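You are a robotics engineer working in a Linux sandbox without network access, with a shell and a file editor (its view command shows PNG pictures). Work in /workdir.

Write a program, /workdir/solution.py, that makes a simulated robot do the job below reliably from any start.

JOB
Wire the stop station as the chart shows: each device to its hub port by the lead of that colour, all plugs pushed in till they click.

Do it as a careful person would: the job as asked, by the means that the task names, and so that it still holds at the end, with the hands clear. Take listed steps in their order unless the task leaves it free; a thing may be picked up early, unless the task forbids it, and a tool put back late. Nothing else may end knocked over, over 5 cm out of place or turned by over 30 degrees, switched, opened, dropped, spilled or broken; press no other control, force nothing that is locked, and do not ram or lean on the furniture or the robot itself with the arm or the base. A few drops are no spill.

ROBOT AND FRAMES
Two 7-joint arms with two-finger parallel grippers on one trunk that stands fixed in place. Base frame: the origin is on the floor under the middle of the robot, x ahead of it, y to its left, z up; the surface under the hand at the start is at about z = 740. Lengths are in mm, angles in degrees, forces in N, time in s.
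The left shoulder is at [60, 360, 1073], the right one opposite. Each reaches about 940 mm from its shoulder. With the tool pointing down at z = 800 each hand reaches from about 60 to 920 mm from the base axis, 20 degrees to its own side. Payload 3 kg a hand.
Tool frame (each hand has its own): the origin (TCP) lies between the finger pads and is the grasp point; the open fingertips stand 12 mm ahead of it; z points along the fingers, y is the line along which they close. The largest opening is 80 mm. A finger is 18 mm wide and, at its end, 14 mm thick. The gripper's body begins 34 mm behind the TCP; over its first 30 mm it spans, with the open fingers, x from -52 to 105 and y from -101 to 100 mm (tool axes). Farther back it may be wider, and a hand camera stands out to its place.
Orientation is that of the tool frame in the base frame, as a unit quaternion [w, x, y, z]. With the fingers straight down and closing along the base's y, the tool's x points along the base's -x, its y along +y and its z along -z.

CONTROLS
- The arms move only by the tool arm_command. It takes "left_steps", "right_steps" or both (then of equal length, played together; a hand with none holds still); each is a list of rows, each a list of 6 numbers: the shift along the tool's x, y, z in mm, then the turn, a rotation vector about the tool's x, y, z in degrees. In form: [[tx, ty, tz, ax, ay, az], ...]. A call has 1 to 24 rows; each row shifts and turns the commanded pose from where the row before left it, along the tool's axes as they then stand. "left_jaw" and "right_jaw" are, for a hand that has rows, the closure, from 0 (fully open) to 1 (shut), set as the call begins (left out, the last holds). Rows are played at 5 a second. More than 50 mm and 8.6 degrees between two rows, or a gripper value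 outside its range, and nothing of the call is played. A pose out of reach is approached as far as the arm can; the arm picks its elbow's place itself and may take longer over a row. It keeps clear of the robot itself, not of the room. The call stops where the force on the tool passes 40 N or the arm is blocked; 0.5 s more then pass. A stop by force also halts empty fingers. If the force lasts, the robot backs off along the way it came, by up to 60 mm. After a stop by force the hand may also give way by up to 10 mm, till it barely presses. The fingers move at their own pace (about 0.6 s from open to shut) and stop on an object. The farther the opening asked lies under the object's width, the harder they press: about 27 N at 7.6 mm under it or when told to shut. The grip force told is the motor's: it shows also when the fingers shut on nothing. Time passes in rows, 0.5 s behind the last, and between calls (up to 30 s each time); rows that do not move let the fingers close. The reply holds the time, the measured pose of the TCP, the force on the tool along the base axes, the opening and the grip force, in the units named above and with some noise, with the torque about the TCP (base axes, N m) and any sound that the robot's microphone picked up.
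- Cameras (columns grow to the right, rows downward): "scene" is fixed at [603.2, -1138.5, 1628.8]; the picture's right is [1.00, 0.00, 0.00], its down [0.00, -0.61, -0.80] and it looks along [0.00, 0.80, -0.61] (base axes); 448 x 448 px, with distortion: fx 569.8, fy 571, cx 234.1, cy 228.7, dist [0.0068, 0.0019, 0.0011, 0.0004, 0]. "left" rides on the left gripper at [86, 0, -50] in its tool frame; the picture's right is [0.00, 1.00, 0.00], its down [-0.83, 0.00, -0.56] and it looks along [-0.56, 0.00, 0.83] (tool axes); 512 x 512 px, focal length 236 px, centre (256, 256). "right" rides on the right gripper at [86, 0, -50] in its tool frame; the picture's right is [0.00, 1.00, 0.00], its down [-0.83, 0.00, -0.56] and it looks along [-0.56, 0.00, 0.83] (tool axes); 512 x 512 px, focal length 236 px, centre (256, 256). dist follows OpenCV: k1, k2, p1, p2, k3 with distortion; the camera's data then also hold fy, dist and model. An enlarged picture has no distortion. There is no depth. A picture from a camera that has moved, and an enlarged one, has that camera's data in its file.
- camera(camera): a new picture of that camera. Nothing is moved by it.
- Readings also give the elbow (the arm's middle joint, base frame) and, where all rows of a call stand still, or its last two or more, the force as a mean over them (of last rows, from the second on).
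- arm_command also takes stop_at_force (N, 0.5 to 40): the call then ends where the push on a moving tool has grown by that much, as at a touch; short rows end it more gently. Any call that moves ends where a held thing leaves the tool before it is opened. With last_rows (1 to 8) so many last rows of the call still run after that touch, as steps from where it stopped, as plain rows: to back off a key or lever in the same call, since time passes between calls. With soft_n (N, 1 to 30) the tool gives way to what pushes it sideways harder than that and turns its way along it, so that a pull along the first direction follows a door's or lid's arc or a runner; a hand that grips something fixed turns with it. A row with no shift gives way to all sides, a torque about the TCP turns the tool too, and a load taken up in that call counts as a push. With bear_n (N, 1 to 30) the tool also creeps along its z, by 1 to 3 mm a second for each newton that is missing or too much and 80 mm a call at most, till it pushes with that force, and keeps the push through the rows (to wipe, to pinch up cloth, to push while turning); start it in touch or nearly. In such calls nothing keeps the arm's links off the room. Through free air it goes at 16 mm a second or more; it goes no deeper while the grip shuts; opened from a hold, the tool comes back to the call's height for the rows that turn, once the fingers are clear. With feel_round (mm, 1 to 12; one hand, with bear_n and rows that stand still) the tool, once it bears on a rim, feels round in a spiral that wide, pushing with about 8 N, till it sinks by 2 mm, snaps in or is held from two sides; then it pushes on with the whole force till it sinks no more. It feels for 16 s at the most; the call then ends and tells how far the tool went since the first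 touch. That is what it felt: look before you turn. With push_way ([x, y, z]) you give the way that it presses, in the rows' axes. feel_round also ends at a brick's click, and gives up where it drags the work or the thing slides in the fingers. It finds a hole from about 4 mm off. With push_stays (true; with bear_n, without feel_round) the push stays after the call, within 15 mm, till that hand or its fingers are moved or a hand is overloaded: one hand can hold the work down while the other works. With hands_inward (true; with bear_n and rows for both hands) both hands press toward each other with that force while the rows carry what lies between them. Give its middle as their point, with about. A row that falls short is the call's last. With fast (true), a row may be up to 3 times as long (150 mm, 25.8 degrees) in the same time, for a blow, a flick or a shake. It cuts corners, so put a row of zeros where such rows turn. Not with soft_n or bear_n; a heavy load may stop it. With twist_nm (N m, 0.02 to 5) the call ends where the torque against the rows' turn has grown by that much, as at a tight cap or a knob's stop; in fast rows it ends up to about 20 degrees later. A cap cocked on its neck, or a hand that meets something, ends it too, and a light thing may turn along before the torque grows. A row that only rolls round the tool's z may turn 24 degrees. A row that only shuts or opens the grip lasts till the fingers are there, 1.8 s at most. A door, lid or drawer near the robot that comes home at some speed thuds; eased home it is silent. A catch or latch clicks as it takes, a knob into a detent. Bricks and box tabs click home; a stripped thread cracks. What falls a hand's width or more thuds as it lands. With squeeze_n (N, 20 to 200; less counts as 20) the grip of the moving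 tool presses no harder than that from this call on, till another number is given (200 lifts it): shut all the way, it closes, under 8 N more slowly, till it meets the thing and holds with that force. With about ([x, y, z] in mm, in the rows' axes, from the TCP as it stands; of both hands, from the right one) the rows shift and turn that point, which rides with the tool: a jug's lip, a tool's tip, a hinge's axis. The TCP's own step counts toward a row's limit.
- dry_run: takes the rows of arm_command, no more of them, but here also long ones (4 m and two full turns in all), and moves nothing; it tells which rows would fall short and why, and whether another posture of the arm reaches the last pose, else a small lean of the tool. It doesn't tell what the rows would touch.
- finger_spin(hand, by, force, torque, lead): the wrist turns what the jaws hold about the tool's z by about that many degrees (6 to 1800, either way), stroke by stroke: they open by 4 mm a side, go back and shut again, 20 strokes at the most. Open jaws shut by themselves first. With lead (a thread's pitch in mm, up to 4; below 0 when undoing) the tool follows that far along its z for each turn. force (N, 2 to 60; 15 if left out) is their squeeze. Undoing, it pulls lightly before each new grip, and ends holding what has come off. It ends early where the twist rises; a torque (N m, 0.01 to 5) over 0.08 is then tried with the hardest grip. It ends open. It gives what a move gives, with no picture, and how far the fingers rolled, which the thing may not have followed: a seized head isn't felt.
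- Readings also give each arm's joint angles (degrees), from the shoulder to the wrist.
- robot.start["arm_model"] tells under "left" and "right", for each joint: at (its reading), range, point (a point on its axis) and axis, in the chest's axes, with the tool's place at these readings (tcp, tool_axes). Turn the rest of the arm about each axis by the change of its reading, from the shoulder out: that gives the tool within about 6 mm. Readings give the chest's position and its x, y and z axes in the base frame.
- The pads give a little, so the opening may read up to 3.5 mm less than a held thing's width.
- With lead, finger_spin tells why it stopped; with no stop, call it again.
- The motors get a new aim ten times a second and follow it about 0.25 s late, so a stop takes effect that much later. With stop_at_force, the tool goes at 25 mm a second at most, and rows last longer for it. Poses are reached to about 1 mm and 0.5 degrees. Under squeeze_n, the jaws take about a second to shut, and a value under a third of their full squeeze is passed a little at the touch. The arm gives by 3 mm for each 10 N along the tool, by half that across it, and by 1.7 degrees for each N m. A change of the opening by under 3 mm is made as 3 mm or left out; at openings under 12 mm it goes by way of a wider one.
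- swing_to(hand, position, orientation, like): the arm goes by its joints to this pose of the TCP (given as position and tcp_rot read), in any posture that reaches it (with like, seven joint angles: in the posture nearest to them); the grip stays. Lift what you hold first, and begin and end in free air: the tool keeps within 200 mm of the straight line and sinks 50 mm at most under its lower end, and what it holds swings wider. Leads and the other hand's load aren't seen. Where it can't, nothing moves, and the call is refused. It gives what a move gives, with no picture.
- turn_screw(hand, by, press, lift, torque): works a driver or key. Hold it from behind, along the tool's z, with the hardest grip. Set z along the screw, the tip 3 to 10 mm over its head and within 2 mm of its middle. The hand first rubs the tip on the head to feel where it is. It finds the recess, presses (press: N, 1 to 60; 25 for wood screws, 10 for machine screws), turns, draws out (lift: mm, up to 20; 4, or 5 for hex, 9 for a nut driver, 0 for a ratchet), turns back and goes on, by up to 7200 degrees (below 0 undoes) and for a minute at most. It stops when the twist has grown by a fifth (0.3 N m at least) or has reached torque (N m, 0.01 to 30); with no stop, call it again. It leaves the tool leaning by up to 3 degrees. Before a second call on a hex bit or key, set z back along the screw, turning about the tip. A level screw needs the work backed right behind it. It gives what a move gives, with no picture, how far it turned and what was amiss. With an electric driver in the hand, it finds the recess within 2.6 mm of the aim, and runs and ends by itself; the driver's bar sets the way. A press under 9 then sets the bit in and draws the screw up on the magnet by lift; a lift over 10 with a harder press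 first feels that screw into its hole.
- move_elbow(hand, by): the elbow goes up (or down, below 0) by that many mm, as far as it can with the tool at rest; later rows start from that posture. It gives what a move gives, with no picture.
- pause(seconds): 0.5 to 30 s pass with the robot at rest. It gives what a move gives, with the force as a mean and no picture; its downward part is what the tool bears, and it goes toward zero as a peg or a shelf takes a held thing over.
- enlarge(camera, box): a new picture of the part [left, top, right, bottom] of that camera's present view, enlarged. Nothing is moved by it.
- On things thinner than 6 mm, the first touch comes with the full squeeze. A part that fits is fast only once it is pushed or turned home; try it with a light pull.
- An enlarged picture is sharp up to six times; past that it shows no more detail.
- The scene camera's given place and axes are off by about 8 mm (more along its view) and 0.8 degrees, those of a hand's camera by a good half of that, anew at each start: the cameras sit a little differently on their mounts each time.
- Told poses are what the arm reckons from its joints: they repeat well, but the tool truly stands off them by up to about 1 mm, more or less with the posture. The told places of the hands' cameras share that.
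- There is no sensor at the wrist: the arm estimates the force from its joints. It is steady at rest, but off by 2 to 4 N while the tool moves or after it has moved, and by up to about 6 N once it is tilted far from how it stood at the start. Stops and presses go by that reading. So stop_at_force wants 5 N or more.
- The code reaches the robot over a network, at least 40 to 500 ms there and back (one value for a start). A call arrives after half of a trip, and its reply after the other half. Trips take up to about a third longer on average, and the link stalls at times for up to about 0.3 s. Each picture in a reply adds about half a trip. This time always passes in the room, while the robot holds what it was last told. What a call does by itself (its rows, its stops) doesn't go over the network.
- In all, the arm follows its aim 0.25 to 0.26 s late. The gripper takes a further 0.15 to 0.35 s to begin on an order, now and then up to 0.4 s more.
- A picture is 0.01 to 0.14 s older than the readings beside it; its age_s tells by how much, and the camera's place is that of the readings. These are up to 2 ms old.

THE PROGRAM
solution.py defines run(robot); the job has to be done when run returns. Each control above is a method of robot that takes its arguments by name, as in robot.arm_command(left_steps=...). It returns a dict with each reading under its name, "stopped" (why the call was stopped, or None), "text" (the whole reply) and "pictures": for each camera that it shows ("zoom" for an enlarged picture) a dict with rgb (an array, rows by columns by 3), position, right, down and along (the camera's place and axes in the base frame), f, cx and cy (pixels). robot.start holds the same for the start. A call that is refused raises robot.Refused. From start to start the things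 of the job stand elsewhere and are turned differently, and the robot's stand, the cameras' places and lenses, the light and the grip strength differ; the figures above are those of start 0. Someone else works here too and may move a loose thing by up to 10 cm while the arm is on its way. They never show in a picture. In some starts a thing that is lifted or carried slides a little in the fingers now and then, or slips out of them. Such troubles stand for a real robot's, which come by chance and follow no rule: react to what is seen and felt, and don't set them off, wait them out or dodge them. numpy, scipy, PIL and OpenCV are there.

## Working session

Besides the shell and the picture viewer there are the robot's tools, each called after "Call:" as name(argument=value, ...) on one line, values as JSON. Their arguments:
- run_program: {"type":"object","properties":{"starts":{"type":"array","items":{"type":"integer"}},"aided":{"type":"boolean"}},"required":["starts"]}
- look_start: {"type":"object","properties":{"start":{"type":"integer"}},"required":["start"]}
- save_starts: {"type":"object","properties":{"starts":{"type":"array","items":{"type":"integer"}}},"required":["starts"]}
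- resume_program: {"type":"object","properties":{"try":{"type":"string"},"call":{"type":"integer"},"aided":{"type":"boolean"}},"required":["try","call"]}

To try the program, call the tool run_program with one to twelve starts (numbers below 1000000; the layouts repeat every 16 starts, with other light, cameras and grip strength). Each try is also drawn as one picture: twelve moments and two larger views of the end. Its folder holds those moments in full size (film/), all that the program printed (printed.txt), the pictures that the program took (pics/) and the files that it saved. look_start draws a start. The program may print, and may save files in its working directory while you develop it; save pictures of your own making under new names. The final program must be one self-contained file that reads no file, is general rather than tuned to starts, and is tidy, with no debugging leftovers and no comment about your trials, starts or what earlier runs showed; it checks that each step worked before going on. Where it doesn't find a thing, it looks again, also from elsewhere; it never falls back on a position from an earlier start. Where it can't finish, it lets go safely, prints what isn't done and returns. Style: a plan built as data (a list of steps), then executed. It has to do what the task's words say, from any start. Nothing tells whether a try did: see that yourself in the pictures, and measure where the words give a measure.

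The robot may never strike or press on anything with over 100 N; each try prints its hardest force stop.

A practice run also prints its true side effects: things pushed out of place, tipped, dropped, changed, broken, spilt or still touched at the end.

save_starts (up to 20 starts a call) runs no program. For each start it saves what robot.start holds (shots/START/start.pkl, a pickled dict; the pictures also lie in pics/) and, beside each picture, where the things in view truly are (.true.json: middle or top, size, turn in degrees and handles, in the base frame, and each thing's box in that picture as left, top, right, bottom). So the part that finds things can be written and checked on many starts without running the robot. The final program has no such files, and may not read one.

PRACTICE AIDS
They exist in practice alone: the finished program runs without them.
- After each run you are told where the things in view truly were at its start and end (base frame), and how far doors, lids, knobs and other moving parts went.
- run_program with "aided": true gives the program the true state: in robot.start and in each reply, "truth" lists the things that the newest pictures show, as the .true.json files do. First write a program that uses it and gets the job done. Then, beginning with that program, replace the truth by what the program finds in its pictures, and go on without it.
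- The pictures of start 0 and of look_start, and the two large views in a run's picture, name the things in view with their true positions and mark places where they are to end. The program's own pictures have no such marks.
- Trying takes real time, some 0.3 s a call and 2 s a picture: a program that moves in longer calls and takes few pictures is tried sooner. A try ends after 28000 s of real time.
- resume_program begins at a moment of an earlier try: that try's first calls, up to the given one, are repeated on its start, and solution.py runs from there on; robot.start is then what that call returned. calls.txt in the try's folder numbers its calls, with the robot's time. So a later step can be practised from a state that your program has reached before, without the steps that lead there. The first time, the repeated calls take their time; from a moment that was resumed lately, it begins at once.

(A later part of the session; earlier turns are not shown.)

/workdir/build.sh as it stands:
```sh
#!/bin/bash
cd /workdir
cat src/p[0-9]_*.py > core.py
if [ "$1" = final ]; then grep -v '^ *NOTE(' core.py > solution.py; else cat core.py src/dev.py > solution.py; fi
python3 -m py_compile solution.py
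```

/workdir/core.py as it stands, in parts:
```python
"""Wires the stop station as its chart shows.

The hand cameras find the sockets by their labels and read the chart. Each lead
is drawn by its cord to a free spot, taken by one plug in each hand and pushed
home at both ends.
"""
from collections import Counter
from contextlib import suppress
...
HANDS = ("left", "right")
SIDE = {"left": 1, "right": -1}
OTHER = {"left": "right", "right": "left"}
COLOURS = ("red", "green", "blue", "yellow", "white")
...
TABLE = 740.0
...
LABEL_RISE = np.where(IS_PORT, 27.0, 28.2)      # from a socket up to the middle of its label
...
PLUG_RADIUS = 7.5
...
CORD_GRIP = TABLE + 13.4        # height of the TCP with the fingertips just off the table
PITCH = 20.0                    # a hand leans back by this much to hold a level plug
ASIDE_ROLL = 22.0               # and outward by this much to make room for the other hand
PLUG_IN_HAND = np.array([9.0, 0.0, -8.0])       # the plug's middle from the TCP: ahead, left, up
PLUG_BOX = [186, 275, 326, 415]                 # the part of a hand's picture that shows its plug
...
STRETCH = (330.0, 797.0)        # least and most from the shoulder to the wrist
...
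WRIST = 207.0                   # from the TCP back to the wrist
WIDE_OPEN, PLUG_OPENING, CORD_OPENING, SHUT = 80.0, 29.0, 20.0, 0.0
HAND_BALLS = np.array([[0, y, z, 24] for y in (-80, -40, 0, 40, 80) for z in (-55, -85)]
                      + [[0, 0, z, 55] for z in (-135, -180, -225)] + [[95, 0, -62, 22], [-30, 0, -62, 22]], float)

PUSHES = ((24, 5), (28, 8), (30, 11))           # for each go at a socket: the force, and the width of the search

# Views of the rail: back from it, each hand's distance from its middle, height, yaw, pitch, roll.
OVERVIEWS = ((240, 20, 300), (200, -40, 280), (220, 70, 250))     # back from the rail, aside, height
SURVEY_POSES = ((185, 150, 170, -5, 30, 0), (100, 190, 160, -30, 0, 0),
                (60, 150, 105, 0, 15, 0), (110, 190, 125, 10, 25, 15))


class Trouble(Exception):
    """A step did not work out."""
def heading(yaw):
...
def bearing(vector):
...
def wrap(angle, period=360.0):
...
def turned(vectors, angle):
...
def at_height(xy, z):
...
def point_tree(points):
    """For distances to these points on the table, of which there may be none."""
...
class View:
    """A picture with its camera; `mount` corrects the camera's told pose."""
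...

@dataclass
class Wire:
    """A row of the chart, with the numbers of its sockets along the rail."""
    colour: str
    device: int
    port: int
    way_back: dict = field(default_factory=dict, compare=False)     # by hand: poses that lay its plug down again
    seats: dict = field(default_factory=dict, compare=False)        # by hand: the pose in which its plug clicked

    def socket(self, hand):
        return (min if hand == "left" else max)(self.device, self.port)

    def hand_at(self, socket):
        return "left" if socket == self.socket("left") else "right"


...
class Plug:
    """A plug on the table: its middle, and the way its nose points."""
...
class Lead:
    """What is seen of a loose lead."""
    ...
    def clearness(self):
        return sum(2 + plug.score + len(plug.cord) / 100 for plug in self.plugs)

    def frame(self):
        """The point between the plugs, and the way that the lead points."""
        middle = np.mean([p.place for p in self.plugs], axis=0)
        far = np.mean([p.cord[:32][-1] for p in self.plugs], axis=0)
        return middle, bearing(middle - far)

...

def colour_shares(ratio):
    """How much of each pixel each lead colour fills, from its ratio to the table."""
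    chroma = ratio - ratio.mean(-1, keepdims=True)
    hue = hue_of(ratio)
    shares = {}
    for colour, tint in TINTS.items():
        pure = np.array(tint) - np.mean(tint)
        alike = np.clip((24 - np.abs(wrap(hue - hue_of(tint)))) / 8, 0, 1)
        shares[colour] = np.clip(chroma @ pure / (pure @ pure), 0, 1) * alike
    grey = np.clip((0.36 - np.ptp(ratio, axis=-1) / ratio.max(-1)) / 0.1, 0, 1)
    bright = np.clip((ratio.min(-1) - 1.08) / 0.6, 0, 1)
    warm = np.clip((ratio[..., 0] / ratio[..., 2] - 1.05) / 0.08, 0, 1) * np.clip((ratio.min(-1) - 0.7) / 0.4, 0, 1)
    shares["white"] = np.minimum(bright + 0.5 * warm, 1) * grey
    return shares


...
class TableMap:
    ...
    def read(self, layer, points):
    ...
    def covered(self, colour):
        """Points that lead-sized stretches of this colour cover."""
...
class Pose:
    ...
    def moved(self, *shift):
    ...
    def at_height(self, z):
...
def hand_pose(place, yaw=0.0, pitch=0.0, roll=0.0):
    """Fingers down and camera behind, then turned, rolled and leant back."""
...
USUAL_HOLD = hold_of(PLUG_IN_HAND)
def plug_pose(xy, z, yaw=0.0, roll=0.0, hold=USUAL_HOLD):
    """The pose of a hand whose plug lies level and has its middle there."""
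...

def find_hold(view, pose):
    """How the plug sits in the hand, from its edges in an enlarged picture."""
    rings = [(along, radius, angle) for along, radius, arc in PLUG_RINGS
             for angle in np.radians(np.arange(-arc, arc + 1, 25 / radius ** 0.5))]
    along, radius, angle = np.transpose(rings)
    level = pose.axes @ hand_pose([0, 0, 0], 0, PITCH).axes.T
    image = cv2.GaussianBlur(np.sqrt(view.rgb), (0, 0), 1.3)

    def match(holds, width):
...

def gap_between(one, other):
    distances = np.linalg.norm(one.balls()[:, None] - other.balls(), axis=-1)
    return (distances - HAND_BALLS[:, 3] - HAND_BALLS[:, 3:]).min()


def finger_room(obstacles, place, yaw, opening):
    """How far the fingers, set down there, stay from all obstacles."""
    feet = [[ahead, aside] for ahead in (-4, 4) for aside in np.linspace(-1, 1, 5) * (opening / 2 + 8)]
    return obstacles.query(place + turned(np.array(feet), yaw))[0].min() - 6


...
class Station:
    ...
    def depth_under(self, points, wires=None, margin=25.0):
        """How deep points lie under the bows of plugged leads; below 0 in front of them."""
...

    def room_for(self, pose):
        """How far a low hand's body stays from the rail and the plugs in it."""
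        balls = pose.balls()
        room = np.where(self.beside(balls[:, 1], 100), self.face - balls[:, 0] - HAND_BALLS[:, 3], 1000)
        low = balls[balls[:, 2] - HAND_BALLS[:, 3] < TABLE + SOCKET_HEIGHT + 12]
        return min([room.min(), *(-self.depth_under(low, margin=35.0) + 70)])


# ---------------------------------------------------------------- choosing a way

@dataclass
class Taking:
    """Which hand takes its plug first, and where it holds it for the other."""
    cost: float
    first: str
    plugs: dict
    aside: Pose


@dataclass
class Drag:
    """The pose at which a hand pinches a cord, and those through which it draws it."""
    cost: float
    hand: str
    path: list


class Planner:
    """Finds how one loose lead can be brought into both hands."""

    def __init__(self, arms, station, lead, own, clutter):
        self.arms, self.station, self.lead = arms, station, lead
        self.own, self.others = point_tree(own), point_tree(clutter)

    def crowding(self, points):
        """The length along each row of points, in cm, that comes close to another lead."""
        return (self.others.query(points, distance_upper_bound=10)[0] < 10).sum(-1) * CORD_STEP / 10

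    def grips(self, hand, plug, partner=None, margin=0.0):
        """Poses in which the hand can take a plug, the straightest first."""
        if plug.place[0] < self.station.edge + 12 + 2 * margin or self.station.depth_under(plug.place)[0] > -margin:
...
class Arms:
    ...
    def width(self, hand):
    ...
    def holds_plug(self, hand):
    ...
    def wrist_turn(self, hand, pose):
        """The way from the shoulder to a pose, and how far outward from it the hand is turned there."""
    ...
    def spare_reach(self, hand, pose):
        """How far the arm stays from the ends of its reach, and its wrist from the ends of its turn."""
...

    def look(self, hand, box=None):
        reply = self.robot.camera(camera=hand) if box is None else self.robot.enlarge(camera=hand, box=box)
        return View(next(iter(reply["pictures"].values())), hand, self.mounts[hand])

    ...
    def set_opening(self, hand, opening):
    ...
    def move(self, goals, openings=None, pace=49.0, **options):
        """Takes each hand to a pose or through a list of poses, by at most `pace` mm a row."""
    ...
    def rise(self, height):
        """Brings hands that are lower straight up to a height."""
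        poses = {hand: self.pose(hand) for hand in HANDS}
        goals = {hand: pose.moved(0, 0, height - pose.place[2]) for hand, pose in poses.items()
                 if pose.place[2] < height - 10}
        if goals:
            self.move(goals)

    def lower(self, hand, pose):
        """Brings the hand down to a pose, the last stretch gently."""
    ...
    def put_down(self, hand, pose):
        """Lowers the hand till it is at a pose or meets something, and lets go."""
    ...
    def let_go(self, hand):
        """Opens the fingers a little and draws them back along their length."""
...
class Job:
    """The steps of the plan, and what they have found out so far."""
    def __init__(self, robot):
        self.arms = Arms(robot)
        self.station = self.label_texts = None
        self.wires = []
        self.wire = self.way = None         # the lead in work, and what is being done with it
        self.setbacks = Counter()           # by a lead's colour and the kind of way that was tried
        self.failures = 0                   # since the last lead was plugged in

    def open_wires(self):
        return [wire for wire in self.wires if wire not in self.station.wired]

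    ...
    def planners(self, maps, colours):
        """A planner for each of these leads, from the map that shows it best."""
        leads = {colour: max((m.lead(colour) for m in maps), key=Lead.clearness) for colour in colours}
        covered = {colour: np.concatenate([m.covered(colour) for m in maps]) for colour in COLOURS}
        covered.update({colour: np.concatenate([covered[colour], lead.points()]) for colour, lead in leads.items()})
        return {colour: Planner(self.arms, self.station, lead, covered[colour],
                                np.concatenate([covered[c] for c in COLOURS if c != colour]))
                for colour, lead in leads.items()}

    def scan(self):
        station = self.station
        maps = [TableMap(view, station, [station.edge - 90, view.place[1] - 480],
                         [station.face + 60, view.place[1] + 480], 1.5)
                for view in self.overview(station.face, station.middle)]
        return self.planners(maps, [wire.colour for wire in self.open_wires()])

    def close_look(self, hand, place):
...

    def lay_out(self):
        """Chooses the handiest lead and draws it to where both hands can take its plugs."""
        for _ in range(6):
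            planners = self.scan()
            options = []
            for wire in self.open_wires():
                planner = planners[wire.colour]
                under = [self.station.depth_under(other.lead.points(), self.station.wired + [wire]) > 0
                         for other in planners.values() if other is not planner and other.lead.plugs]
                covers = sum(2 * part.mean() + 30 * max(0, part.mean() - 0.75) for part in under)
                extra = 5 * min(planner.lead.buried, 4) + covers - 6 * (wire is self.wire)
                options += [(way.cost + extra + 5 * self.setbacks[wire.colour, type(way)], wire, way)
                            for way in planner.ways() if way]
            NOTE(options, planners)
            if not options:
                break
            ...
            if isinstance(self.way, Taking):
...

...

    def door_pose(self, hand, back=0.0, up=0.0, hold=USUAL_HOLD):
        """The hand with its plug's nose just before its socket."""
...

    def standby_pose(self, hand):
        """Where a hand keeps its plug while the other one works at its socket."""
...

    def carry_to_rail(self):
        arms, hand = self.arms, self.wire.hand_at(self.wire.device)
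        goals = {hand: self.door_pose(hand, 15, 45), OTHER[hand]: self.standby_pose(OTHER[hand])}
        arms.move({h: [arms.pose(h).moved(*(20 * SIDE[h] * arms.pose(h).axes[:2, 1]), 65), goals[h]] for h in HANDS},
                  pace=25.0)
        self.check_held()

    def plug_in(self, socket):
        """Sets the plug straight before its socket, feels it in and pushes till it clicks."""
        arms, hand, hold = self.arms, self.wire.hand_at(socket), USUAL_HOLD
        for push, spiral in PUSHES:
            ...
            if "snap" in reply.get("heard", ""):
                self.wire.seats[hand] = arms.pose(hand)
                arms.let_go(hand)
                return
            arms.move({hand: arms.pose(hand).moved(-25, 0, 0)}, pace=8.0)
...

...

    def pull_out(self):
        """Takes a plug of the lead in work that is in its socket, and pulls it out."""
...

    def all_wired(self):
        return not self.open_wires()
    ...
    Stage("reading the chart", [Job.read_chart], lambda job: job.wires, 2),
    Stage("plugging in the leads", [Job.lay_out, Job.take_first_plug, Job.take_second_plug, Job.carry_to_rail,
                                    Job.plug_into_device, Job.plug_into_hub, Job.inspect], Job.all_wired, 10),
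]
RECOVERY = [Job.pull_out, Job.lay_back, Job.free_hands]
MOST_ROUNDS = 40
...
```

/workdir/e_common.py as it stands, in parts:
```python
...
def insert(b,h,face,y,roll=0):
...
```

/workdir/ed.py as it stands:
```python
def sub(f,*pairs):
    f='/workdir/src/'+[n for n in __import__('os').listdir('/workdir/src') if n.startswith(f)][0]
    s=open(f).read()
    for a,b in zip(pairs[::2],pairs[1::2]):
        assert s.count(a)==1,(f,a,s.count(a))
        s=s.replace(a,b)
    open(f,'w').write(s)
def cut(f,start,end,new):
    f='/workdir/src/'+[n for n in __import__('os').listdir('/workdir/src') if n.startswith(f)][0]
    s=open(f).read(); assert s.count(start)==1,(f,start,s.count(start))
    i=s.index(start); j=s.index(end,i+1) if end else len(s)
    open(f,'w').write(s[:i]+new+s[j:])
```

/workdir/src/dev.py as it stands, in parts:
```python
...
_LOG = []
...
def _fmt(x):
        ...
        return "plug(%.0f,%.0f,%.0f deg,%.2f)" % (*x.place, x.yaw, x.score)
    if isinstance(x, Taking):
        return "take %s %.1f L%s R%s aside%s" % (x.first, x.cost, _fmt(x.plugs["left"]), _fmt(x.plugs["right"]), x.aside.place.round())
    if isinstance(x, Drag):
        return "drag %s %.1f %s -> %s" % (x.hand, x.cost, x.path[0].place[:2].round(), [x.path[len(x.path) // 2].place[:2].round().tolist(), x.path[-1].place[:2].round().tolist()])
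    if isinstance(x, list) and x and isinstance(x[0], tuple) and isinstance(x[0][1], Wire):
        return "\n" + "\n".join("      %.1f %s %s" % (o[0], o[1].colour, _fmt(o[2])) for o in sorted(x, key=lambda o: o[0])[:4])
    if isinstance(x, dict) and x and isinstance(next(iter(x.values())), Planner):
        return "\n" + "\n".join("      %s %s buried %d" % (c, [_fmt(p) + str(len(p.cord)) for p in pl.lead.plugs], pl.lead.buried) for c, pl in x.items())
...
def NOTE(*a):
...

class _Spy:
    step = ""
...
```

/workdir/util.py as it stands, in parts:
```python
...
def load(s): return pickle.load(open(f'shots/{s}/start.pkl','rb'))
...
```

```bash
cd /workdir && mkdir -p old && cp -r src old/src_twohand && python3 - <<'E'
import sys; sys.path.insert(0,'/workdir')
from ed import *
cut('p0','"""Wires the stop','from collections','''"""Wires the stop station as its chart shows.

The hand cameras find the sockets by their labels and read the chart. One hand
lifts a lead by one of its plugs, the other takes the plug that then hangs
below it, and both are pushed in till they click.
"""
''')
sub('p0','''ASIDE_ROLL = 22.0               # and outward by this much to make room for the other hand
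''','',
'''[[95, 0, -62, 22], [-30, 0, -62, 22]], float)
''','''[[95, 0, -62, 22], [-30, 0, -62, 22]]
                      + [[0, y, -18, 15] for y in (-25, 0, 25)], float)

# A lead that hangs from a level plug.
HANG = np.array([76.0, 0.0, 366.0])             # from the hanging plug's middle to the held one's
CATCH_HEIGHT = TABLE + 135.0
CATCH_WAY = 120.0               # the fingers that take the hanging plug point inward by this much
DAB = np.array([14.0, 40.0])    # heights of that plug's middle, were there no table, between which it is stilled
LOOSE_BOX = [156, 235, 356, 435]
''')
cut('p3','    def frame(self):','def colour_shares','\n')
sub('p3','''for plug in self.plugs)

\n''','''for plug in self.plugs)

\n''')
cut('p2','    way_back: dict','    seats:','')
sub('p4','''def find_hold(''','''def catch_pose(hand, place, back=0.0):
    """The pose of a hand that takes a plug which hangs there, nose down."""
    way = -SIDE[hand] * CATCH_WAY
    axes = Rotation.from_euler("ZY", [way + 180, 90], degrees=True).as_matrix() @ USUAL_HOLD.axes.T
    return Pose(place - axes @ USUAL_HOLD.place - at_height(back * heading(way), 0), axes)


def find_hold(''')
cut('p4','def gap_between','def finger_room','')
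cut('p4','    def room_for',None,'''    def room_for(self, pose):
        """How far a low hand stays from the rail, the plugs in it and the raised parts of their cords."""
        balls, radii = pose.balls(), HAND_BALLS[:, 3]
        room = np.where(self.beside(balls[:, 1], 100), self.face - balls[:, 0] - radii, 1000).min()
        for wire, (back, sag) in product(self.wired, ((15, 0), (40, 0), (65, 5), (90, 15))):
            points = self.sockets[[wire.device, wire.port]] - [back, 0, sag]
            room = min(room, (np.linalg.norm(balls - points[:, None], axis=-1) - radii).min() - PLUG_RADIUS)
        return room


# ---------------------------------------------------------------- choosing a way

@dataclass
class Taking:
    """The pose in which a hand takes a plug from the table."""
    cost: float
    hand: str
    plug: Plug
    grip: Pose


@dataclass
class Drag:
    """The pose in which a hand pinches a cord, and those through which it draws it."""
    cost: float
    hand: str
    path: list


def cheapest(ways):
    return min(filter(None, ways), key=lambda way: way.cost, default=None)


def shortfall(value, enough):
    return np.maximum(0, enough - value)


class Planner:
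    """Finds how a hand can get hold of one loose lead."""

    def __init__(self, arms, station, lead, clutter):
        self.arms, self.station, self.lead, self.others = arms, station, lead, point_tree(clutter)

    def finger_room(self, place, yaw, opening):
        """How far fingers that straddle this lead there stay from the rest of it and from other leads."""
        own = self.lead.points()
        beside = own[np.abs((own - place) @ heading(yaw + 90)) > opening / 2]
        feet = place + turned(np.array(list(product((-4, 4), np.linspace(-1, 1, 5) * (opening / 2 + 8)))), yaw)
        return min(self.others.query(feet)[0].min(), point_tree(beside).query(feet)[0].min() - 4) - 6

    def taking(self, plug, hands=HANDS):
        """The best way to take a plug where it lies, if there is one."""
        station, ways = self.station, []
        for hand, twist in product(hands, (0, 7, -7, 14, -14)):
            grip = plug_pose(plug.place, TABLE + PLUG_RADIUS, plug.yaw + twist)
            reach = min(self.arms.spare_reach(hand, pose) for pose in (grip, grip.moved(0, 0, 80)))
            room = station.room_for(grip)
            if reach > 3 and room > 5 and plug.place[0] > station.edge + 5:
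                fingers = self.finger_room(grip.place[:2], plug.yaw + twist, PLUG_OPENING)
                cost = (0.1 * abs(twist) + 0.3 * shortfall(fingers, 8) + 0.03 * shortfall(reach, 50)
                        + 0.1 * shortfall(room, 20) + 0.03 * shortfall(-station.depth_under(plug.place)[0], 0)
                        + 0.005 * abs(self.arms.wrist_turn(hand, grip)[1]) + 6 * shortfall(plug.score, 0.8))
                ways.append(fingers > 0 and Taking(cost, hand, plug, grip))
        return cheapest(ways)

    def takings(self):
        return list(filter(None, map(self.taking, self.lead.plugs)))

    def cut_off_by(self, wire):
        """Whether that wire, once it is in, would lie over each plug by which this lead can be taken."""
        plugs = [way.plug for way in self.takings()] or self.lead.plugs
        return bool(plugs) and self.station.depth_under([plug.place for plug in plugs], [wire]).min() > 0

    def pinches(self, plug):
        """Spots where a plug's cord can be pinched, as (cost, x, y, yaw)."""
        for index in range(5, len(plug.cord) - 2):
            place, yaw = plug.cord[index], bearing(plug.cord[index - 2] - plug.cord[index + 2])
            fingers = self.finger_room(place, yaw, CORD_OPENING)
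            if (fingers > 2 and place[0] > self.station.edge + 8
                    and self.station.room_for(hand_pose(at_height(place, CORD_GRIP), wrap(yaw, 180))) > 10):
                yield 0.1 * index + 0.3 * shortfall(fingers, 10), *place, yaw

    def drag_along(self, cost, places, yaws):
        """A drag through these places by the nearer hand, if that reaches them."""
        hand = "left" if places[0][1] + places[-1][1] > 0 else "right"
        easiest = np.mean(yaws) + 75 * SIDE[hand]
        path = [hand_pose(at_height(place, CORD_GRIP), yaw + wrap(easiest, 180) - easiest)
                for place, yaw in zip(places, yaws)]
        if all(self.arms.spare_reach(hand, pose) > 5 and self.station.room_for(pose) > 10 for pose in path):
            return Drag(cost, hand, path)
        return None

    def dragging(self, wires):
        """The best drag by the cord that leaves a plug fit to be taken, and clear of these wires."""
        station, best = self.station, None
        for plug in self.lead.plugs:
            pinch = min(self.pinches(plug), default=None)
            if pinch is None:
                continue
            pinch_cost, *place, yaw = pinch
            bar = plug.place - place
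            for swerve, length in product(range(-105, 106, 15), range(45, 300, 20)):
                along = np.linspace(0, length, 5)
                places = place - np.outer(along, heading(bearing(bar) + swerve))
                turns = swerve - trailing_angle(swerve, along / np.linalg.norm(bar))
                left = Plug(places[-1] + turned(bar, turns[-1]), plug.yaw + turns[-1])
                cost = (pinch_cost + 0.006 * length + 0.01 * abs(turns[-1])
                        + 0.1 * shortfall(-station.depth_under(left.place, wires)[0], 25)
                        + 0.08 * shortfall(left.place[0] - station.edge, 80)
                        + 0.1 * shortfall(places[-1, 0] - station.edge, 15)
                        + 0.15 * shortfall(self.others.query(left.points())[0].min(), 35))
                taking = (not best or cost < best.cost) and Planner(
                    self.arms, station, Lead([p for p in self.lead.plugs if p is not plug], 0), self.others.data).taking(left)
                if taking:
                    best = cheapest([best, self.drag_along(cost + taking.cost, places, yaw + turns)])
        return best


def trailing_angle(start, travel):
    """The angle between a straight track and a thing that is towed along it, after so many of its lengths."""
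    return 2 * np.degrees(np.arctan(np.tan(np.radians(start) / 2) * np.exp(-travel)))
''')
cut('p4','def finger_room(obstacles','@dataclass\nclass Station','')

sub('p5','''    def look(self''','''    def within_reach(self, hand, pose):
        """The pose, shifted level toward or away from the shoulder as far as the arm's reach asks for."""
        wrist = pose.place - self.shoulders[hand] - WRIST * pose.axes[:, 2]
        least, most = np.sqrt(np.maximum(np.add(STRETCH, [25, -25]) ** 2 - wrist[2] ** 2, 0))
        level = np.linalg.norm(wrist[:2])
        return pose.moved(*wrist[:2] * (np.clip(level, least, most) / level - 1), 0)

    def look(self''',
'''        goals = {hand: pose.moved(0, 0, height - pose.place[2]) for hand, pose in poses.items()
                 if pose.place[2] < height - 10}''','''        goals = {hand: self.within_reach(hand, pose.at_height(height)) for hand, pose in poses.items()
                 if pose.place[2] < height - 10}''',
'Brings hands that are lower straight up to a height','Brings hands that are lower up to a height')

cut('p6','        self.wire = self.way = None ','    def open_wires','''        self.wire = self.way = None         # the lead in work, and how it is got hold of
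        self.holding = set()                # the hands that have a plug of it
        self.spot = None                    # a bare place over which it is hung
        self.setbacks = Counter()           # by a lead's colour and the kind of way that was tried
        self.failures = 0                   # since the last lead was plugged in

''')
cut('p6','        return {colour: Planner(','    def scan','''        return {colour: Planner(self.arms, self.station, lead,
                                np.concatenate([covered[c] for c in COLOURS if c != colour]))
                for colour, lead in leads.items()}

''')
cut('p6','    def lay_out','    def door_pose','''    def choose_way(self, planners):
        """The wire to work on next and how: its plug is taken, or it is first drawn to where that can be done."""
        def rated(wire, way, extra=0.0):
            buried = min(planners[wire.colour].lead.buried, 4)
            return way and (way.cost + extra + 3 * buried + 4 * self.setbacks[wire.colour, type(way)], wire, way)

        def best_of(options):
            return min(filter(None, options), key=lambda option: option[0], default=None)

        def best_drag(wires):
            return best_of(rated(wire, planners[wire.colour].dragging(self.wires), 6) for wire in wires)

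        wires = self.open_wires()
        cut_off = {wire.colour: [other for other in wires if other is not wire and planners[other.colour].cut_off_by(wire)]
                   for wire in wires}
        best = best_of(rated(wire, cheapest(planners[wire.colour].takings()), 4 * len(cut_off[wire.colour]))
                       for wire in wires)
        NOTE("", best, {c: [w.colour for w in ws] for c, ws in cut_off.items()})
        if best and cut_off[best[1].colour]:
            best = best_drag([w for w in cut_off[best[1].colour] if self.setbacks[w.colour, Drag] < 2]) or best
        elif not best or best[0] > 8:
            best = best_of([best, best_drag(wires)])
        if not best:
            raise Trouble("no lead lies where it can be taken")
        return best[1:]

    def lay_out(self):
        """Chooses the lead to take, and first draws aside those that it would lie over."""
        while not self.holding:
            self.wire = None
            planners = self.scan()
            self.wire, self.way = self.choose_way(planners)
            NOTE("", "WAY", self.wire.colour, self.way, planners)
            if isinstance(self.way, Taking):
                spots = np.array(list(product(self.station.face - [215, 235, 255], range(-60, 61, 20))))
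                bare = np.minimum(planners[self.wire.colour].others.query(spots)[0], 45)
                self.spot = spots[(bare - 0.05 * np.linalg.norm(spots - spots[3], axis=1)).argmax()]
                return
            self.draw(self.way)
            self.setbacks[self.wire.colour, Drag] += 1
            if self.setbacks[self.wire.colour, Drag] > 3:
                raise Trouble(f"the {self.wire.colour} lead does not come free")

    def waiting_pose(self, hand, other_ys):
        y = max([SIDE[hand] * y + 420 for y in other_ys] + [240])
        return hand_pose([self.station.face - 260, SIDE[hand] * y, TABLE + 260])

    def draw(self, drag):
        """Pinches the cord and draws it over the table."""
        arms, hand, grip = self.arms, drag.hand, drag.path[0]
        waiting = self.waiting_pose(OTHER[hand], [pose.place[1] for pose in drag.path])
        arms.move({hand: grip.moved(0, 0, 85), OTHER[hand]: waiting}, {hand: CORD_OPENING})
        seen = self.close_look(hand, grip.place[:2]).covered(self.wire.colour)
        near = seen[np.linalg.norm(seen - grip.place[:2], axis=1) < 10]
        if len(near) < 25:
            raise Trouble(f"the {self.wire.colour} lead has moved")
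        path = [pose.moved(*(near.mean(0) - grip.place[:2]), 0) for pose in drag.path]
        arms.lower(hand, path[0])
        arms.set_opening(hand, SHUT)
        if not 1 < arms.width(hand) < 7:
            raise Trouble(f"the {self.wire.colour} cord was missed")
        arms.move({hand: [pose.moved(0, 0, 16) for pose in path]}, pace=12.0)
        arms.put_down(hand, path[-1].moved(0, 0, 3))

    def take_plug(self):
        """Looks at the chosen plug from close by, and takes it as it lies then."""
        if self.holding:
            return
        arms, hand, colour, way = self.arms, self.way.hand, self.wire.colour, self.way
        hover = arms.within_reach(hand, way.grip.moved(*(-15 * heading(way.grip.yaw())), 80))
        arms.move({hand: [hover.moved(0, 0, 45), hover],
                   OTHER[hand]: 2 * [self.waiting_pose(OTHER[hand], [hover.place[1], self.spot[1]])]}, {hand: PLUG_OPENING})
        planner = self.planners([self.close_look(hand, way.plug.place)], [colour])[colour]
        NOTE("", way.plug, *planner.lead.plugs)
        way = cheapest(planner.taking(plug, [hand]) for plug in planner.lead.plugs
                       if np.linalg.norm(plug.place - way.plug.place) < 20 and abs(wrap(plug.yaw - way.plug.yaw)) < 25)
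        if not way:
            raise Trouble(f"the {colour} plug does not lie as it did")
        arms.lower(hand, way.grip)
        self.close_on_plug(hand)

    def close_on_plug(self, hand):
        self.arms.set_opening(hand, SHUT)
        if not self.arms.holds_plug(hand):
            raise Trouble(f"the {self.wire.colour} plug was missed")
        self.holding.add(hand)

    def check_held(self):
        if not all(map(self.arms.holds_plug, self.holding)):
            raise Trouble(f"a {self.wire.colour} plug has slipped out")

    def hanging_pose(self, height):
        """The hand from whose plug the other one hangs over the bare spot at this height."""
        return plug_pose(self.spot + HANG[:2], height + HANG[2])

    def hoist(self):
        """Lifts the held plug till the other one hangs free."""
        arms, (hand,) = self.arms, self.holding
        here, top = arms.pose(hand), self.hanging_pose(CATCH_HEIGHT)
        if here.place[2] < top.place[2] - 150:
            start = here.moved(*(-30 * here.axes[:, 2]))
            arms.move({hand: [start] + [arms.within_reach(hand, start.at_height(TABLE + z)) for z in (250, 460)]}, pace=22.0)
            self.check_held()
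        arms.move({hand: top}, pace=16.0)
        self.check_held()

    def catch_other_plug(self):
        """Stills the hanging plug by dabbing it on the table, and takes it with the free hand."""
        arms, (holder,) = self.arms, self.holding
        hand, place = OTHER[holder], at_height(self.spot, CATCH_HEIGHT)
        arms.move({hand: catch_pose(hand, place, 110)}, {hand: WIDE_OPEN})
        for _ in range(4):
            for height, pace in zip(DAB, (7.0, 2.0)):
                arms.move({holder: self.hanging_pose(TABLE + height)}, pace=pace)
        arms.move({holder: self.hanging_pose(CATCH_HEIGHT)}, pace=8.0)
        self.check_held()
        arms.move({hand: catch_pose(hand, place)}, pace=15.0)
        CATCH(self, hand, place)
        self.close_on_plug(hand)

''')
cut('p6','    def carry_to_rail','    def plug_in(','''    def carry_to_rail(self):
        """Brings the hands side by side, then before the sockets."""
        arms, first = self.arms, self.wire.hand_at(self.wire.device)
        goals = {first: self.door_pose(first, 15, 45), OTHER[first]: self.standby_pose(OTHER[first])}
        x, y = self.station.face - 130, self.spot[1]
        arms.move({hand: [plug_pose((x, y + side * 140), 0.45 * arms.pose(hand).place[2] + 0.55 * (TABLE + 170)), goals[hand]]
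                   for hand, side in SIDE.items()}, pace=25.0)
        self.check_held()

''')
sub('p6','''                self.wire.seats[hand] = arms.pose(hand)
''','''                self.wire.seats[hand] = arms.pose(hand)
                self.holding.remove(hand)
''')
cut('p6','    def pull_out','    def all_wired','''    def keep_one_plug(self):
        """Frees and clears away the hands but for one, which has the lead by a plug or is to pull that out."""
        arms = self.arms
        if self.wire:
            self.setbacks[self.wire.colour, type(self.way)] += 1
        held = sorted(filter(arms.holds_plug, self.holding), key=lambda hand: arms.pose(hand).place[2])
        seated = list(self.wire.seats if self.wire else [])
        self.holding = set() if seated else set(held[-1:])
        for hand in set(HANDS) - self.holding:
            pose = arms.pose(hand)
            with suppress(Trouble):
                if hand in held:
                    arms.move({hand: pose.moved(-25, 0, 0)}, pace=8.0)
                if hand in held or pose.place[2] < TABLE + 190:
                    arms.let_go(hand)
        for hand in {*seated, *self.holding}:
            ys = [self.spot[1], arms.pose(hand).place[1], self.station.sockets[self.wire.socket(hand), 1]]
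            arms.move({OTHER[hand]: [arms.pose(OTHER[hand]).moved(0, 20 * SIDE[OTHER[hand]], 50),
                                     self.waiting_pose(OTHER[hand], ys)]})

    def pull_out(self):
        """Pulls out a plug whose lead has come loose at its other end, so that it can be hung up again."""
        arms = self.arms
        if self.wire and self.wire.seats:
            (hand, seat), = self.wire.seats.items()
            arms.move({hand: seat.moved(*(-70 * seat.axes[:, 2]))}, {hand: PLUG_OPENING - 3})
            arms.lower(hand, seat.moved(-3, 0, 0))
            self.close_on_plug(hand)
            self.wire.seats = {}
            arms.move({hand: seat.moved(-35, 0, 0)}, pace=4.0)

    def lay_down(self):
        """Lays a held lead down along the table."""
        for hand in list(self.holding):
            self.hoist()
            self.holding.clear()
            end = plug_pose(self.spot + [20, SIDE[hand] * 260], TABLE + PLUG_RADIUS + 3, -SIDE[hand] * 20)
            self.arms.move({hand: [self.hanging_pose(TABLE + 25), end.moved(0, 0, 230), end.moved(0, 0, 25)]}, pace=16.0)
            self.arms.put_down(hand, end)

    def start_afresh(self):
        """After every third failure the lead is laid down, to be taken anew."""
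        if self.failures % 3 == 0:
            self.lay_down()

    def clear_hands(self):
        if not self.holding:
            self.arms.rise(TABLE + 200)

''')
sub('p6','''[Job.lay_out, Job.take_first_plug, Job.take_second_plug, Job.carry_to_rail,
                                    Job.plug_into_device, Job.plug_into_hub, Job.inspect], Job.all_wired, 10),''',
'''[Job.lay_out, Job.take_plug, Job.hoist, Job.catch_other_plug, Job.carry_to_rail,
                                    Job.plug_into_device, Job.plug_into_hub, Job.inspect], Job.all_wired, 12),''',
'[Job.pull_out, Job.lay_back, Job.free_hands]','[Job.keep_one_plug, Job.pull_out, Job.start_afresh, Job.clear_hands]')
cut('dev','    if isinstance(x, Taking):','    if isinstance(x, Drag)','''    if isinstance(x, Taking):
        return "take %s %.1f %s" % (x.hand, x.cost, _fmt(x.plug))
''')
cut('dev','    if isinstance(x, list) and x','    if isinstance(x, dict) and x','''    if isinstance(x, tuple) and len(x) == 3 and isinstance(x[1], Wire):
        return "%.1f %s %s" % (x[0], x[1].colour, _fmt(x[2]))
''')
sub('dev','''class _Spy:''','''def CATCH(job, hand, place):
    arms = job.arms
    for i in range(3):
        arms.look(hand, LOOSE_BOX)
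        ps = [t for t in _LOG[-1]["truth"] if t["name"].startswith(job.wire.colour + " plug")]
        t = min(ps, key=lambda t: t["centre"][2])
        NOTE("", "HANG", hand, np.array(t["centre"]) - place, t.get("tilt"))
        if i == 1:
            arms.move({hand: catch_pose(hand, np.array(t["centre"]))}, pace=8.0)


class _Spy:''')
E
./build.sh && cat > t7.py <<'E'
import pickle,time,sys,os
os.chdir('/workdir'); exec(open('core.py').read()); os.chdir('v'); exec(open('../src/dev.py').read()); os.chdir('..')
_OUT=sys.stdout
from util import truth,load
D=pickle.load(open('cal.pkl','rb'))
class R: pass
for s in map(int,sys.argv[1:]):
    L={l['tag']:l for l in pickle.load(open(f'runs/011_start{s}/log.pkl','rb'))}
    V={t:View(l['pic'],l['hand'],D[s][0][l['hand']]) for t,l in L.items()}
    r=R(); r.start=load(s); job=Job(r); lab=D[s][1]
    job.station=Station(lab-np.outer(LABEL_RISE,[0,0,1]),lab[:,0].mean()-345)
    job.wires=[Wire("yellow", 0, 3), Wire("green", 1, 6), Wire("red", 7, 2), Wire("blue", 8, 4), Wire("white", 9, 6)]
    job.overview=lambda *a:[V['ol'],V['or']]
    t=time.time(); pl=job.scan(); t1=time.time()
    print(s,{c:[(w.hand[0],round(float(w.cost),1)) for w in p.takings()] for c,p in pl.items()})
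    w,y=job.choose_way(pl); print('   ->',w.colour,_fmt(y),'time %.1f %.1f'%(t1-t,time.time()-t1))
E
sed -i 's/Wire("green", 1, 6)/Wire("green", 1, 5)/' t7.py; python3 t7.py 0 1 2 3 4 5 6 7 8 9 10 11 2>&1 | cut -c1-260
```

```text
0 {'yellow': [], 'green': [('l', 0.1), ('l', 0.1)], 'red': [('r', 1.3)], 'blue': [('r', 0.0), ('r', 0.0)], 'white': [('r', 0.5), ('r', 1.5)]}
  #  0.0 blue take right 0.0 plug(607,67,37 deg,0.93) {'yellow': [], 'green': ['blue', 'white'], 'red': ['blue', 'white'], 'blue': [], 'white': ['yellow']}
   -> blue take right 0.0 plug(607,67,37 deg,0.93) time 2.5 0.1
1 {'yellow': [('r', 0.0), ('r', 0.3)], 'green': [('l', 0.1), ('l', 0.9)], 'red': [('r', 0.0), ('r', 0.0)], 'blue': [('r', 0.1), ('r', 0.1)], 'white': [('l', 0.7), ('l', 0.9)]}
  #  0.1 blue take right 0.1 plug(627,24,11 deg,0.95) {'yellow': ['white'], 'green': ['blue'], 'red': ['blue'], 'blue': [], 'white': ['red']}
   -> blue take right 0.1 plug(627,24,11 deg,0.95) time 2.1 0.1
2 {'yellow': [('l', 0.1)], 'green': [('l', 0.1), ('l', 0.1)], 'red': [('l', 1.3)], 'blue': [('r', 0.0), ('r', 0.0)], 'white': [('l', 1.0)]}
  #  0.1 yellow take left 0.1 plug(638,13,-15 deg,0.97) {'yellow': [], 'green': ['blue'], 'red': ['yellow', 'blue'], 'blue': ['yellow'], 'white': ['yellow', 'red']}
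   -> yellow take left 0.1 plug(638,13,-15 deg,0.97) time 2.7 0.1
3 {'yellow': [('r', 0.0), ('r', 0.0)], 'green': [('l', 0.0), ('l', 0.0)], 'red': [('r', 0.1), ('r', 0.1)], 'blue': [('r', 0.3), ('r', 1.3)], 'white': [('l', 0.0)]}
  #  4.0 yellow take right 0.0 plug(683,-175,16 deg,0.93) {'yellow': ['white'], 'green': ['blue', 'white'], 'red': ['yellow', 'blue', 'white'], 'blue': ['yellow'], 'white': ['yellow', 'red']}
   -> white drag left 1.9 [667. 141.] -> [[560.0, 175.0], [452.0, 208.0]] time 3.2 0.4
4 {'yellow': [('l', 0.1), ('l', 0.1)], 'green': [('l', 0.2), ('l', 0.1)], 'red': [('r', 0.5), ('r', 0.4)], 'blue': [('l', 0.1), ('l', 0.6)], 'white': [('l', 0.0), ('l', 0.2)]}
  #  0.1 blue take left 0.1 plug(704,-40,-6 deg,0.95) {'yellow': ['white'], 'green': [], 'red': ['blue'], 'blue': [], 'white': ['yellow']}
   -> blue take left 0.1 plug(704,-40,-6 deg,0.95) time 2.0 0.1
5 {'yellow': [('l', 3.1), ('l', 0.1)], 'green': [('l', 0.1), ('l', 0.0)], 'red': [('r', 0.2), ('r', 0.2)], 'blue': [('l', 0.0), ('l', 0.0)], 'white': [('l', 0.1), ('l', 0.1)]}
  #  0.0 green take left 0.0 plug(571,263,-7 deg,0.95) {'yellow': ['white'], 'green': [], 'red': ['blue'], 'blue': ['yellow'], 'white': ['red']}
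   -> green take left 0.0 plug(571,263,-7 deg,0.95) time 2.3 0.1
6 {'yellow': [('r', 0.1), ('r', 0.1)], 'green': [('l', 0.8)], 'red': [('r', 0.6), ('r', 0.6)], 'blue': [('l', 0.4)], 'white': [('l', 0.0), ('l', 0.0)]}
  #  0.4 blue take left 0.4 plug(708,-33,-14 deg,0.94) {'yellow': ['white'], 'green': ['white'], 'red': ['blue'], 'blue': [], 'white': ['yellow', 'blue']}
   -> blue take left 0.4 plug(708,-33,-14 deg,0.94) time 2.9 0.1
7 {'yellow': [('l', 0.2), ('r', 0.2)], 'green': [('l', 0.1), ('l', 1.0)], 'red': [('r', 0.1), ('r', 0.0)], 'blue': [('l', 0.3), ('l', 0.0)], 'white': [('l', 1.2)]}
  #  4.0 blue take left 0.0 plug(670,57,-25 deg,0.89) {'yellow': ['blue', 'white'], 'green': ['blue', 'white'], 'red': ['blue'], 'blue': ['yellow'], 'white': ['yellow']}
   -> yellow drag right 1.2 [555. -78.] -> [[513.0, -72.0], [470.0, -66.0]] time 3.1 0.4
8 {'yellow': [('r', 0.7), ('r', 0.7)], 'green': [('l', 0.1), ('l', 0.2)], 'red': [('r', 0.7), ('r', 0.5)], 'blue': [('r', 0.0), ('r', 0.0)], 'white': [('l', 0.1), ('r', 0.2)]}
  #  0.0 blue take right 0.0 plug(643,77,37 deg,0.95) {'yellow': ['blue', 'white'], 'green': ['blue'], 'red': [], 'blue': [], 'white': ['red']}
   -> blue take right 0.0 plug(643,77,37 deg,0.95) time 2.4 0.1
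9 {'yellow': [('r', 0.0), ('r', 0.0)], 'green': [('l', 0.1), ('l', 0.1)], 'red': [('r', 0.1), ('r', 0.2)], 'blue': [('r', 0.5), ('r', 0.1)], 'white': [('l', 0.1)]}
  #  0.1 red take right 0.1 plug(713,-282,33 deg,0.96) {'yellow': ['white'], 'green': ['blue'], 'red': [], 'blue': ['yellow'], 'white': ['yellow']}
   -> red take right 0.1 plug(713,-282,33 deg,0.96) time 2.9 0.1
10 {'yellow': [('l', 0.1), ('l', 0.1)], 'green': [('l', 0.2), ('l', 0.7)], 'red': [('r', 1.3)], 'blue': [('r', 0.1), ('r', 0.1)], 'white': [('l', 2.4)]}
  #  1.3 red take right 1.3 plug(742,-445,16 deg,0.88) {'yellow': ['blue'], 'green': ['blue'], 'red': [], 'blue': [], 'white': []}
   -> red take right 1.3 plug(742,-445,16 deg,0.88) time 2.6 0.1
11 {'yellow': [('l', 0.0), ('l', 0.0)], 'green': [('l', 1.2)], 'red': [('r', 0.3), ('r', 2.0)], 'blue': [('r', 0.1), ('l', 0.1)], 'white': [('l', 0.1), ('l', 0.1)]}
  #  4.1 white take left 0.1 plug(642,200,-31 deg,0.96) {'yellow': ['blue', 'white'], 'green': ['blue'], 'red': ['blue'], 'blue': ['yellow'], 'white': ['red']}
   -> red drag right 1.1 [ 718. -295.] -> [[679.0, -313.0], [640.0, -331.0]] time 3.0 0.5
```

```bash
cd /workdir && cat > sm.py <<'E'
import sys,glob,re
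for d in sorted(glob.glob('runs/%s_start*'%sys.argv[1]),key=lambda d:int(d.split('start')[1])):
    if len(sys.argv)>2 and d.split('start')[1] not in sys.argv[2:]: continue
    L=open(d+'/trace.txt').read().split('\n'); out=[]; n='0'; F=0
    for i,l in enumerate(L):
        m=re.match(r'(\d+) ',l)
        if m: n=m.group(1)
        if l.startswith('  #  WAY'):
            w=l.split(); out.append('%s:%s-%s%s(%s)'%(n,w[2],w[3][0].upper(),w[4][0],w[5]))
        if 'TROUBLE' in l: out.append('\n    !%s %s\n   '%(n,l[12:130]))
        if l.startswith('SHORT'): out.append('[short %s]'%n)
        if 'limit at 40' in l: out.append('[40N %s]'%n)
        if 'left the tool' in l: out.append('[left %s]'%n)
        if 'other arm' in l: out.append('[arms %s]'%n)
        for h in ('snap','pop','thud'):
            if m and h in l[-25:]: out.append({'snap':'*'}.get(h,'[%s %s]'%(h,n)))
        if 'Traceback' in l: out.append('CRASH '+L[-3]+L[-2])
    print(d.split('_')[1],'(%d)'%(int(d.split('start')[1])%16),open(d+'/printed.txt').read().strip()[-200:].replace('\n',' | ').replace('All leads are plugged in as the chart shows.','OK'),'\n   ',' '.join(out))
E
./build.sh
```

```text
(no output)
```

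Call:
run_program(starts=[32,33,34,37], aided=true)

```text
start 32: the program ran to its end; ended at 1937 s after 949 calls; force stops 0; side effects: ss white lead a on the floor; ss white lead b on the floor; picture: runs/028_start32/film.png
truly, at the start (base frame, mm): yellow lead middle [609.0, -226.0, 743.0]; yellow plug middle [724.0, -191.0, 747.0], turned -86.0 degrees; yellow plug middle [728.0, -243.0, 747.0], turned -86.0 degrees; green lead middle [442.0, 309.0, 743.0]; green plug middle [555.0, 351.0, 747.0], turned -82.0 degrees; green plug middle [562.0, 299.0, 747.0], turned -82.0 degrees; red lead middle [630.0, -397.0, 743.0]; red plug middle [748.0, -374.0, 747.0], turned -91.0 degrees; red plug middle [747.0, -426.0, 747.0], turned -91.0 degrees; blue lead middle [528.0, -24.0, 743.0]; blue plug middle [607.0, 67.0, 747.0], turned -54.0 degrees; blue plug middle [638.0, 25.0, 747.0], turned -53.0 degrees; white lead middle [607.0, 101.0, 743.0]; white plug middle [708.0, 100.0, 747.0], turned -79.0 degrees; white plug middle [718.0, 49.0, 747.0], turned -79.0 degrees
truly, at the end (base frame, mm): yellow lead middle [622.0, 170.0, 768.0]; yellow plug middle [727.0, 275.0, 785.0], turned 91.0 degrees; yellow plug middle [726.0, 75.0, 785.0], turned -90.0 degrees; green lead middle [623.0, 91.0, 774.0]; green plug middle [727.0, 200.0, 785.0], turned -89.0 degrees; green plug middle [727.0, -5.0, 785.0], turned -90.0 degrees; red lead middle [632.0, -13.0, 766.0]; red plug middle [727.0, 115.0, 785.0], turned 91.0 degrees; red plug middle [726.0, -130.0, 785.0], turned -91.0 degrees; blue lead middle [632.0, -83.0, 767.0]; blue plug middle [726.0, -205.0, 785.0], turned -91.0 degrees; blue plug middle [726.0, 34.0, 785.0], turned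 92.0 degrees; white lead middle [307.0, 220.0, 5.0]; white plug middle [227.0, 150.0, 11.0], turned -23.0 degrees; white plug middle [301.0, 85.0, 8.0], turned -40.0 degrees
Not done: plugging in the leads. The white lead is not in.

start 33: the program ran to its end; ended at 698 s after 332 calls; force stops 0; side effects: none; picture: runs/028_start33/film.png
truly, at the start (base frame, mm): yellow lead middle [452.0, -189.0, 743.0]; yellow plug middle [544.0, -111.0, 747.0], turned -62.0 degrees; yellow plug middle [569.0, -157.0, 747.0], turned -62.0 degrees; green lead middle [598.0, 397.0, 743.0]; green plug middle [716.0, 373.0, 747.0], turned -114.0 degrees; green plug middle [695.0, 325.0, 747.0], turned -114.0 degrees; red lead middle [576.0, -282.0, 743.0]; red plug middle [688.0, -237.0, 747.0], turned -81.0 degrees; red plug middle [697.0, -289.0, 747.0], turned -81.0 degrees; blue lead middle [510.0, 27.0, 743.0]; blue plug middle [620.0, 77.0, 747.0], turned -78.0 degrees; blue plug middle [630.0, 26.0, 747.0], turned -78.0 degrees; white lead middle [597.0, 246.0, 743.0]; white plug middle [716.0, 265.0, 747.0], turned -93.0 degrees; white plug middle [713.0, 213.0, 747.0], turned -93.0 degrees
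truly, at the end (base frame, mm): yellow lead middle [622.0, 169.0, 769.0]; yellow plug middle [726.0, 275.0, 786.0], turned 87.0 degrees; yellow plug middle [726.0, 75.0, 786.0], turned -91.0 degrees; green lead middle [626.0, 94.0, 763.0]; green plug middle [727.0, -5.0, 785.0], turned 90.0 degrees; green plug middle [726.0, 200.0, 785.0], turned -90.0 degrees; red lead middle [632.0, -13.0, 766.0]; red plug middle [726.0, 115.0, 786.0], turned 87.0 degrees; red plug middle [726.0, -130.0, 785.0], turned -91.0 degrees; blue lead middle [631.0, -89.0, 764.0]; blue plug middle [727.0, 35.0, 785.0], turned 90.0 degrees; blue plug middle [726.0, -205.0, 785.0], turned -91.0 degrees; white lead middle [629.0, -159.0, 768.0]; white plug middle [726.0, -46.0, 786.0], turned -89.0 degrees; white plug middle [726.0, -280.0, 785.0], turned 91.0 degrees; wiring chart middle [1054.0, -118.0, 873.0], turned -81.0 degrees
All leads are plugged in as the chart shows.

start 34: the program ran to its end; ended at 1857 s after 909 calls; force stops 0; side effects: none; picture: runs/028_start34/film.png
truly, at the start (base frame, mm): yellow lead middle [516.0, 15.0, 747.0]; yellow plug middle [640.0, 13.0, 748.0], turned -103.0 degrees; yellow plug middle [620.0, -42.0, 750.0], turned -104.0 degrees; green lead middle [472.0, 472.0, 743.0]; green plug middle [593.0, 475.0, 747.0], turned -101.0 degrees; green plug middle [583.0, 424.0, 747.0], turned -101.0 degrees; red lead middle [609.0, -75.0, 743.0]; red plug middle [723.0, -115.0, 747.0], turned -125.0 degrees; red plug middle [693.0, -158.0, 747.0], turned -125.0 degrees; blue lead middle [542.0, 40.0, 743.0]; blue plug middle [625.0, 127.0, 747.0], turned -59.0 degrees; blue plug middle [655.0, 84.0, 747.0], turned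 -55.0 degrees; white lead middle [610.0, 318.0, 743.0]; white plug middle [696.0, 403.0, 747.0], turned -58.0 degrees; white plug middle [724.0, 358.0, 747.0], turned -58.0 degrees
truly, at the end (base frame, mm): yellow lead middle [559.0, -188.0, 746.0]; yellow plug middle [481.0, -32.0, 750.0], turned -158.0 degrees; yellow plug middle [574.0, -350.0, 748.0], turned 42.0 degrees; green lead middle [627.0, 188.0, 772.0]; green plug middle [727.0, 95.0, 785.0], turned -94.0 degrees; green plug middle [726.0, 300.0, 784.0], turned -91.0 degrees; red lead middle [633.0, 95.0, 766.0]; red plug middle [727.0, -30.0, 785.0], turned 89.0 degrees; red plug middle [727.0, 215.0, 785.0], turned 90.0 degrees; blue lead middle [453.0, -249.0, 743.0]; blue plug middle [457.0, -125.0, 747.0], turned -10.0 degrees; blue plug middle [483.0, -141.0, 748.0], turned 0.0 degrees; white lead middle [629.0, -59.0, 766.0]; white plug middle [726.0, 55.0, 784.0], turned -90.0 degrees
Not done: plugging in the leads. The yellow lead is not in. The blue lead is not in.

start 37: the program ran to its end; ended at 746 s after 381 calls; force stops 0; side effects: none; picture: runs/028_start37/film.png
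truly, at the start (base frame, mm): yellow lead middle [471.0, -118.0, 743.0]; yellow plug middle [591.0, -127.0, 747.0], turned -107.0 degrees; yellow plug middle [576.0, -177.0, 747.0], turned -107.0 degrees; green lead middle [453.0, 253.0, 743.0]; green plug middle [573.0, 264.0, 747.0], turned -97.0 degrees; green plug middle [567.0, 213.0, 747.0], turned -97.0 degrees; red lead middle [568.0, -248.0, 743.0]; red plug middle [680.0, -291.0, 747.0], turned -123.0 degrees; red plug middle [652.0, -334.0, 747.0], turned -123.0 degrees; blue lead middle [513.0, 33.0, 743.0]; blue plug middle [621.0, -20.0, 747.0], turned -129.0 degrees; blue plug middle [588.0, -60.0, 747.0], turned -129.0 degrees; white lead middle [502.0, 135.0, 743.0]; white plug middle [620.0, 158.0, 747.0], turned -91.0 degrees; white plug middle [619.0, 106.0, 747.0], turned -91.0 degrees
truly, at the end (base frame, mm): yellow lead middle [623.0, 132.0, 771.0]; yellow plug middle [726.0, 25.0, 785.0], turned -91.0 degrees; yellow plug middle [727.0, 225.0, 785.0], turned 90.0 degrees; green lead middle [624.0, 53.0, 764.0]; green plug middle [727.0, 150.0, 785.0], turned -90.0 degrees; green plug middle [727.0, -55.0, 785.0], turned 90.0 degrees; red lead middle [632.0, -62.0, 767.0]; red plug middle [727.0, 65.0, 785.0], turned 89.0 degrees; red plug middle [727.0, -180.0, 785.0], turned -90.0 degrees; blue lead middle [646.0, -141.0, 788.0]; blue plug middle [727.0, -255.0, 785.0], turned 90.0 degrees; blue plug middle [726.0, -16.0, 786.0], turned -89.0 degrees; white lead middle [629.0, -209.0, 769.0]; white plug middle [727.0, -96.0, 785.0], turned -89.0 degrees; white plug middle [727.0, -330.0, 785.0], turned 90.0 degrees; wiring chart middle [998.0, -99.0, 873.0], turned -75.0 degrees
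All leads are plugged in as the chart shows.
```

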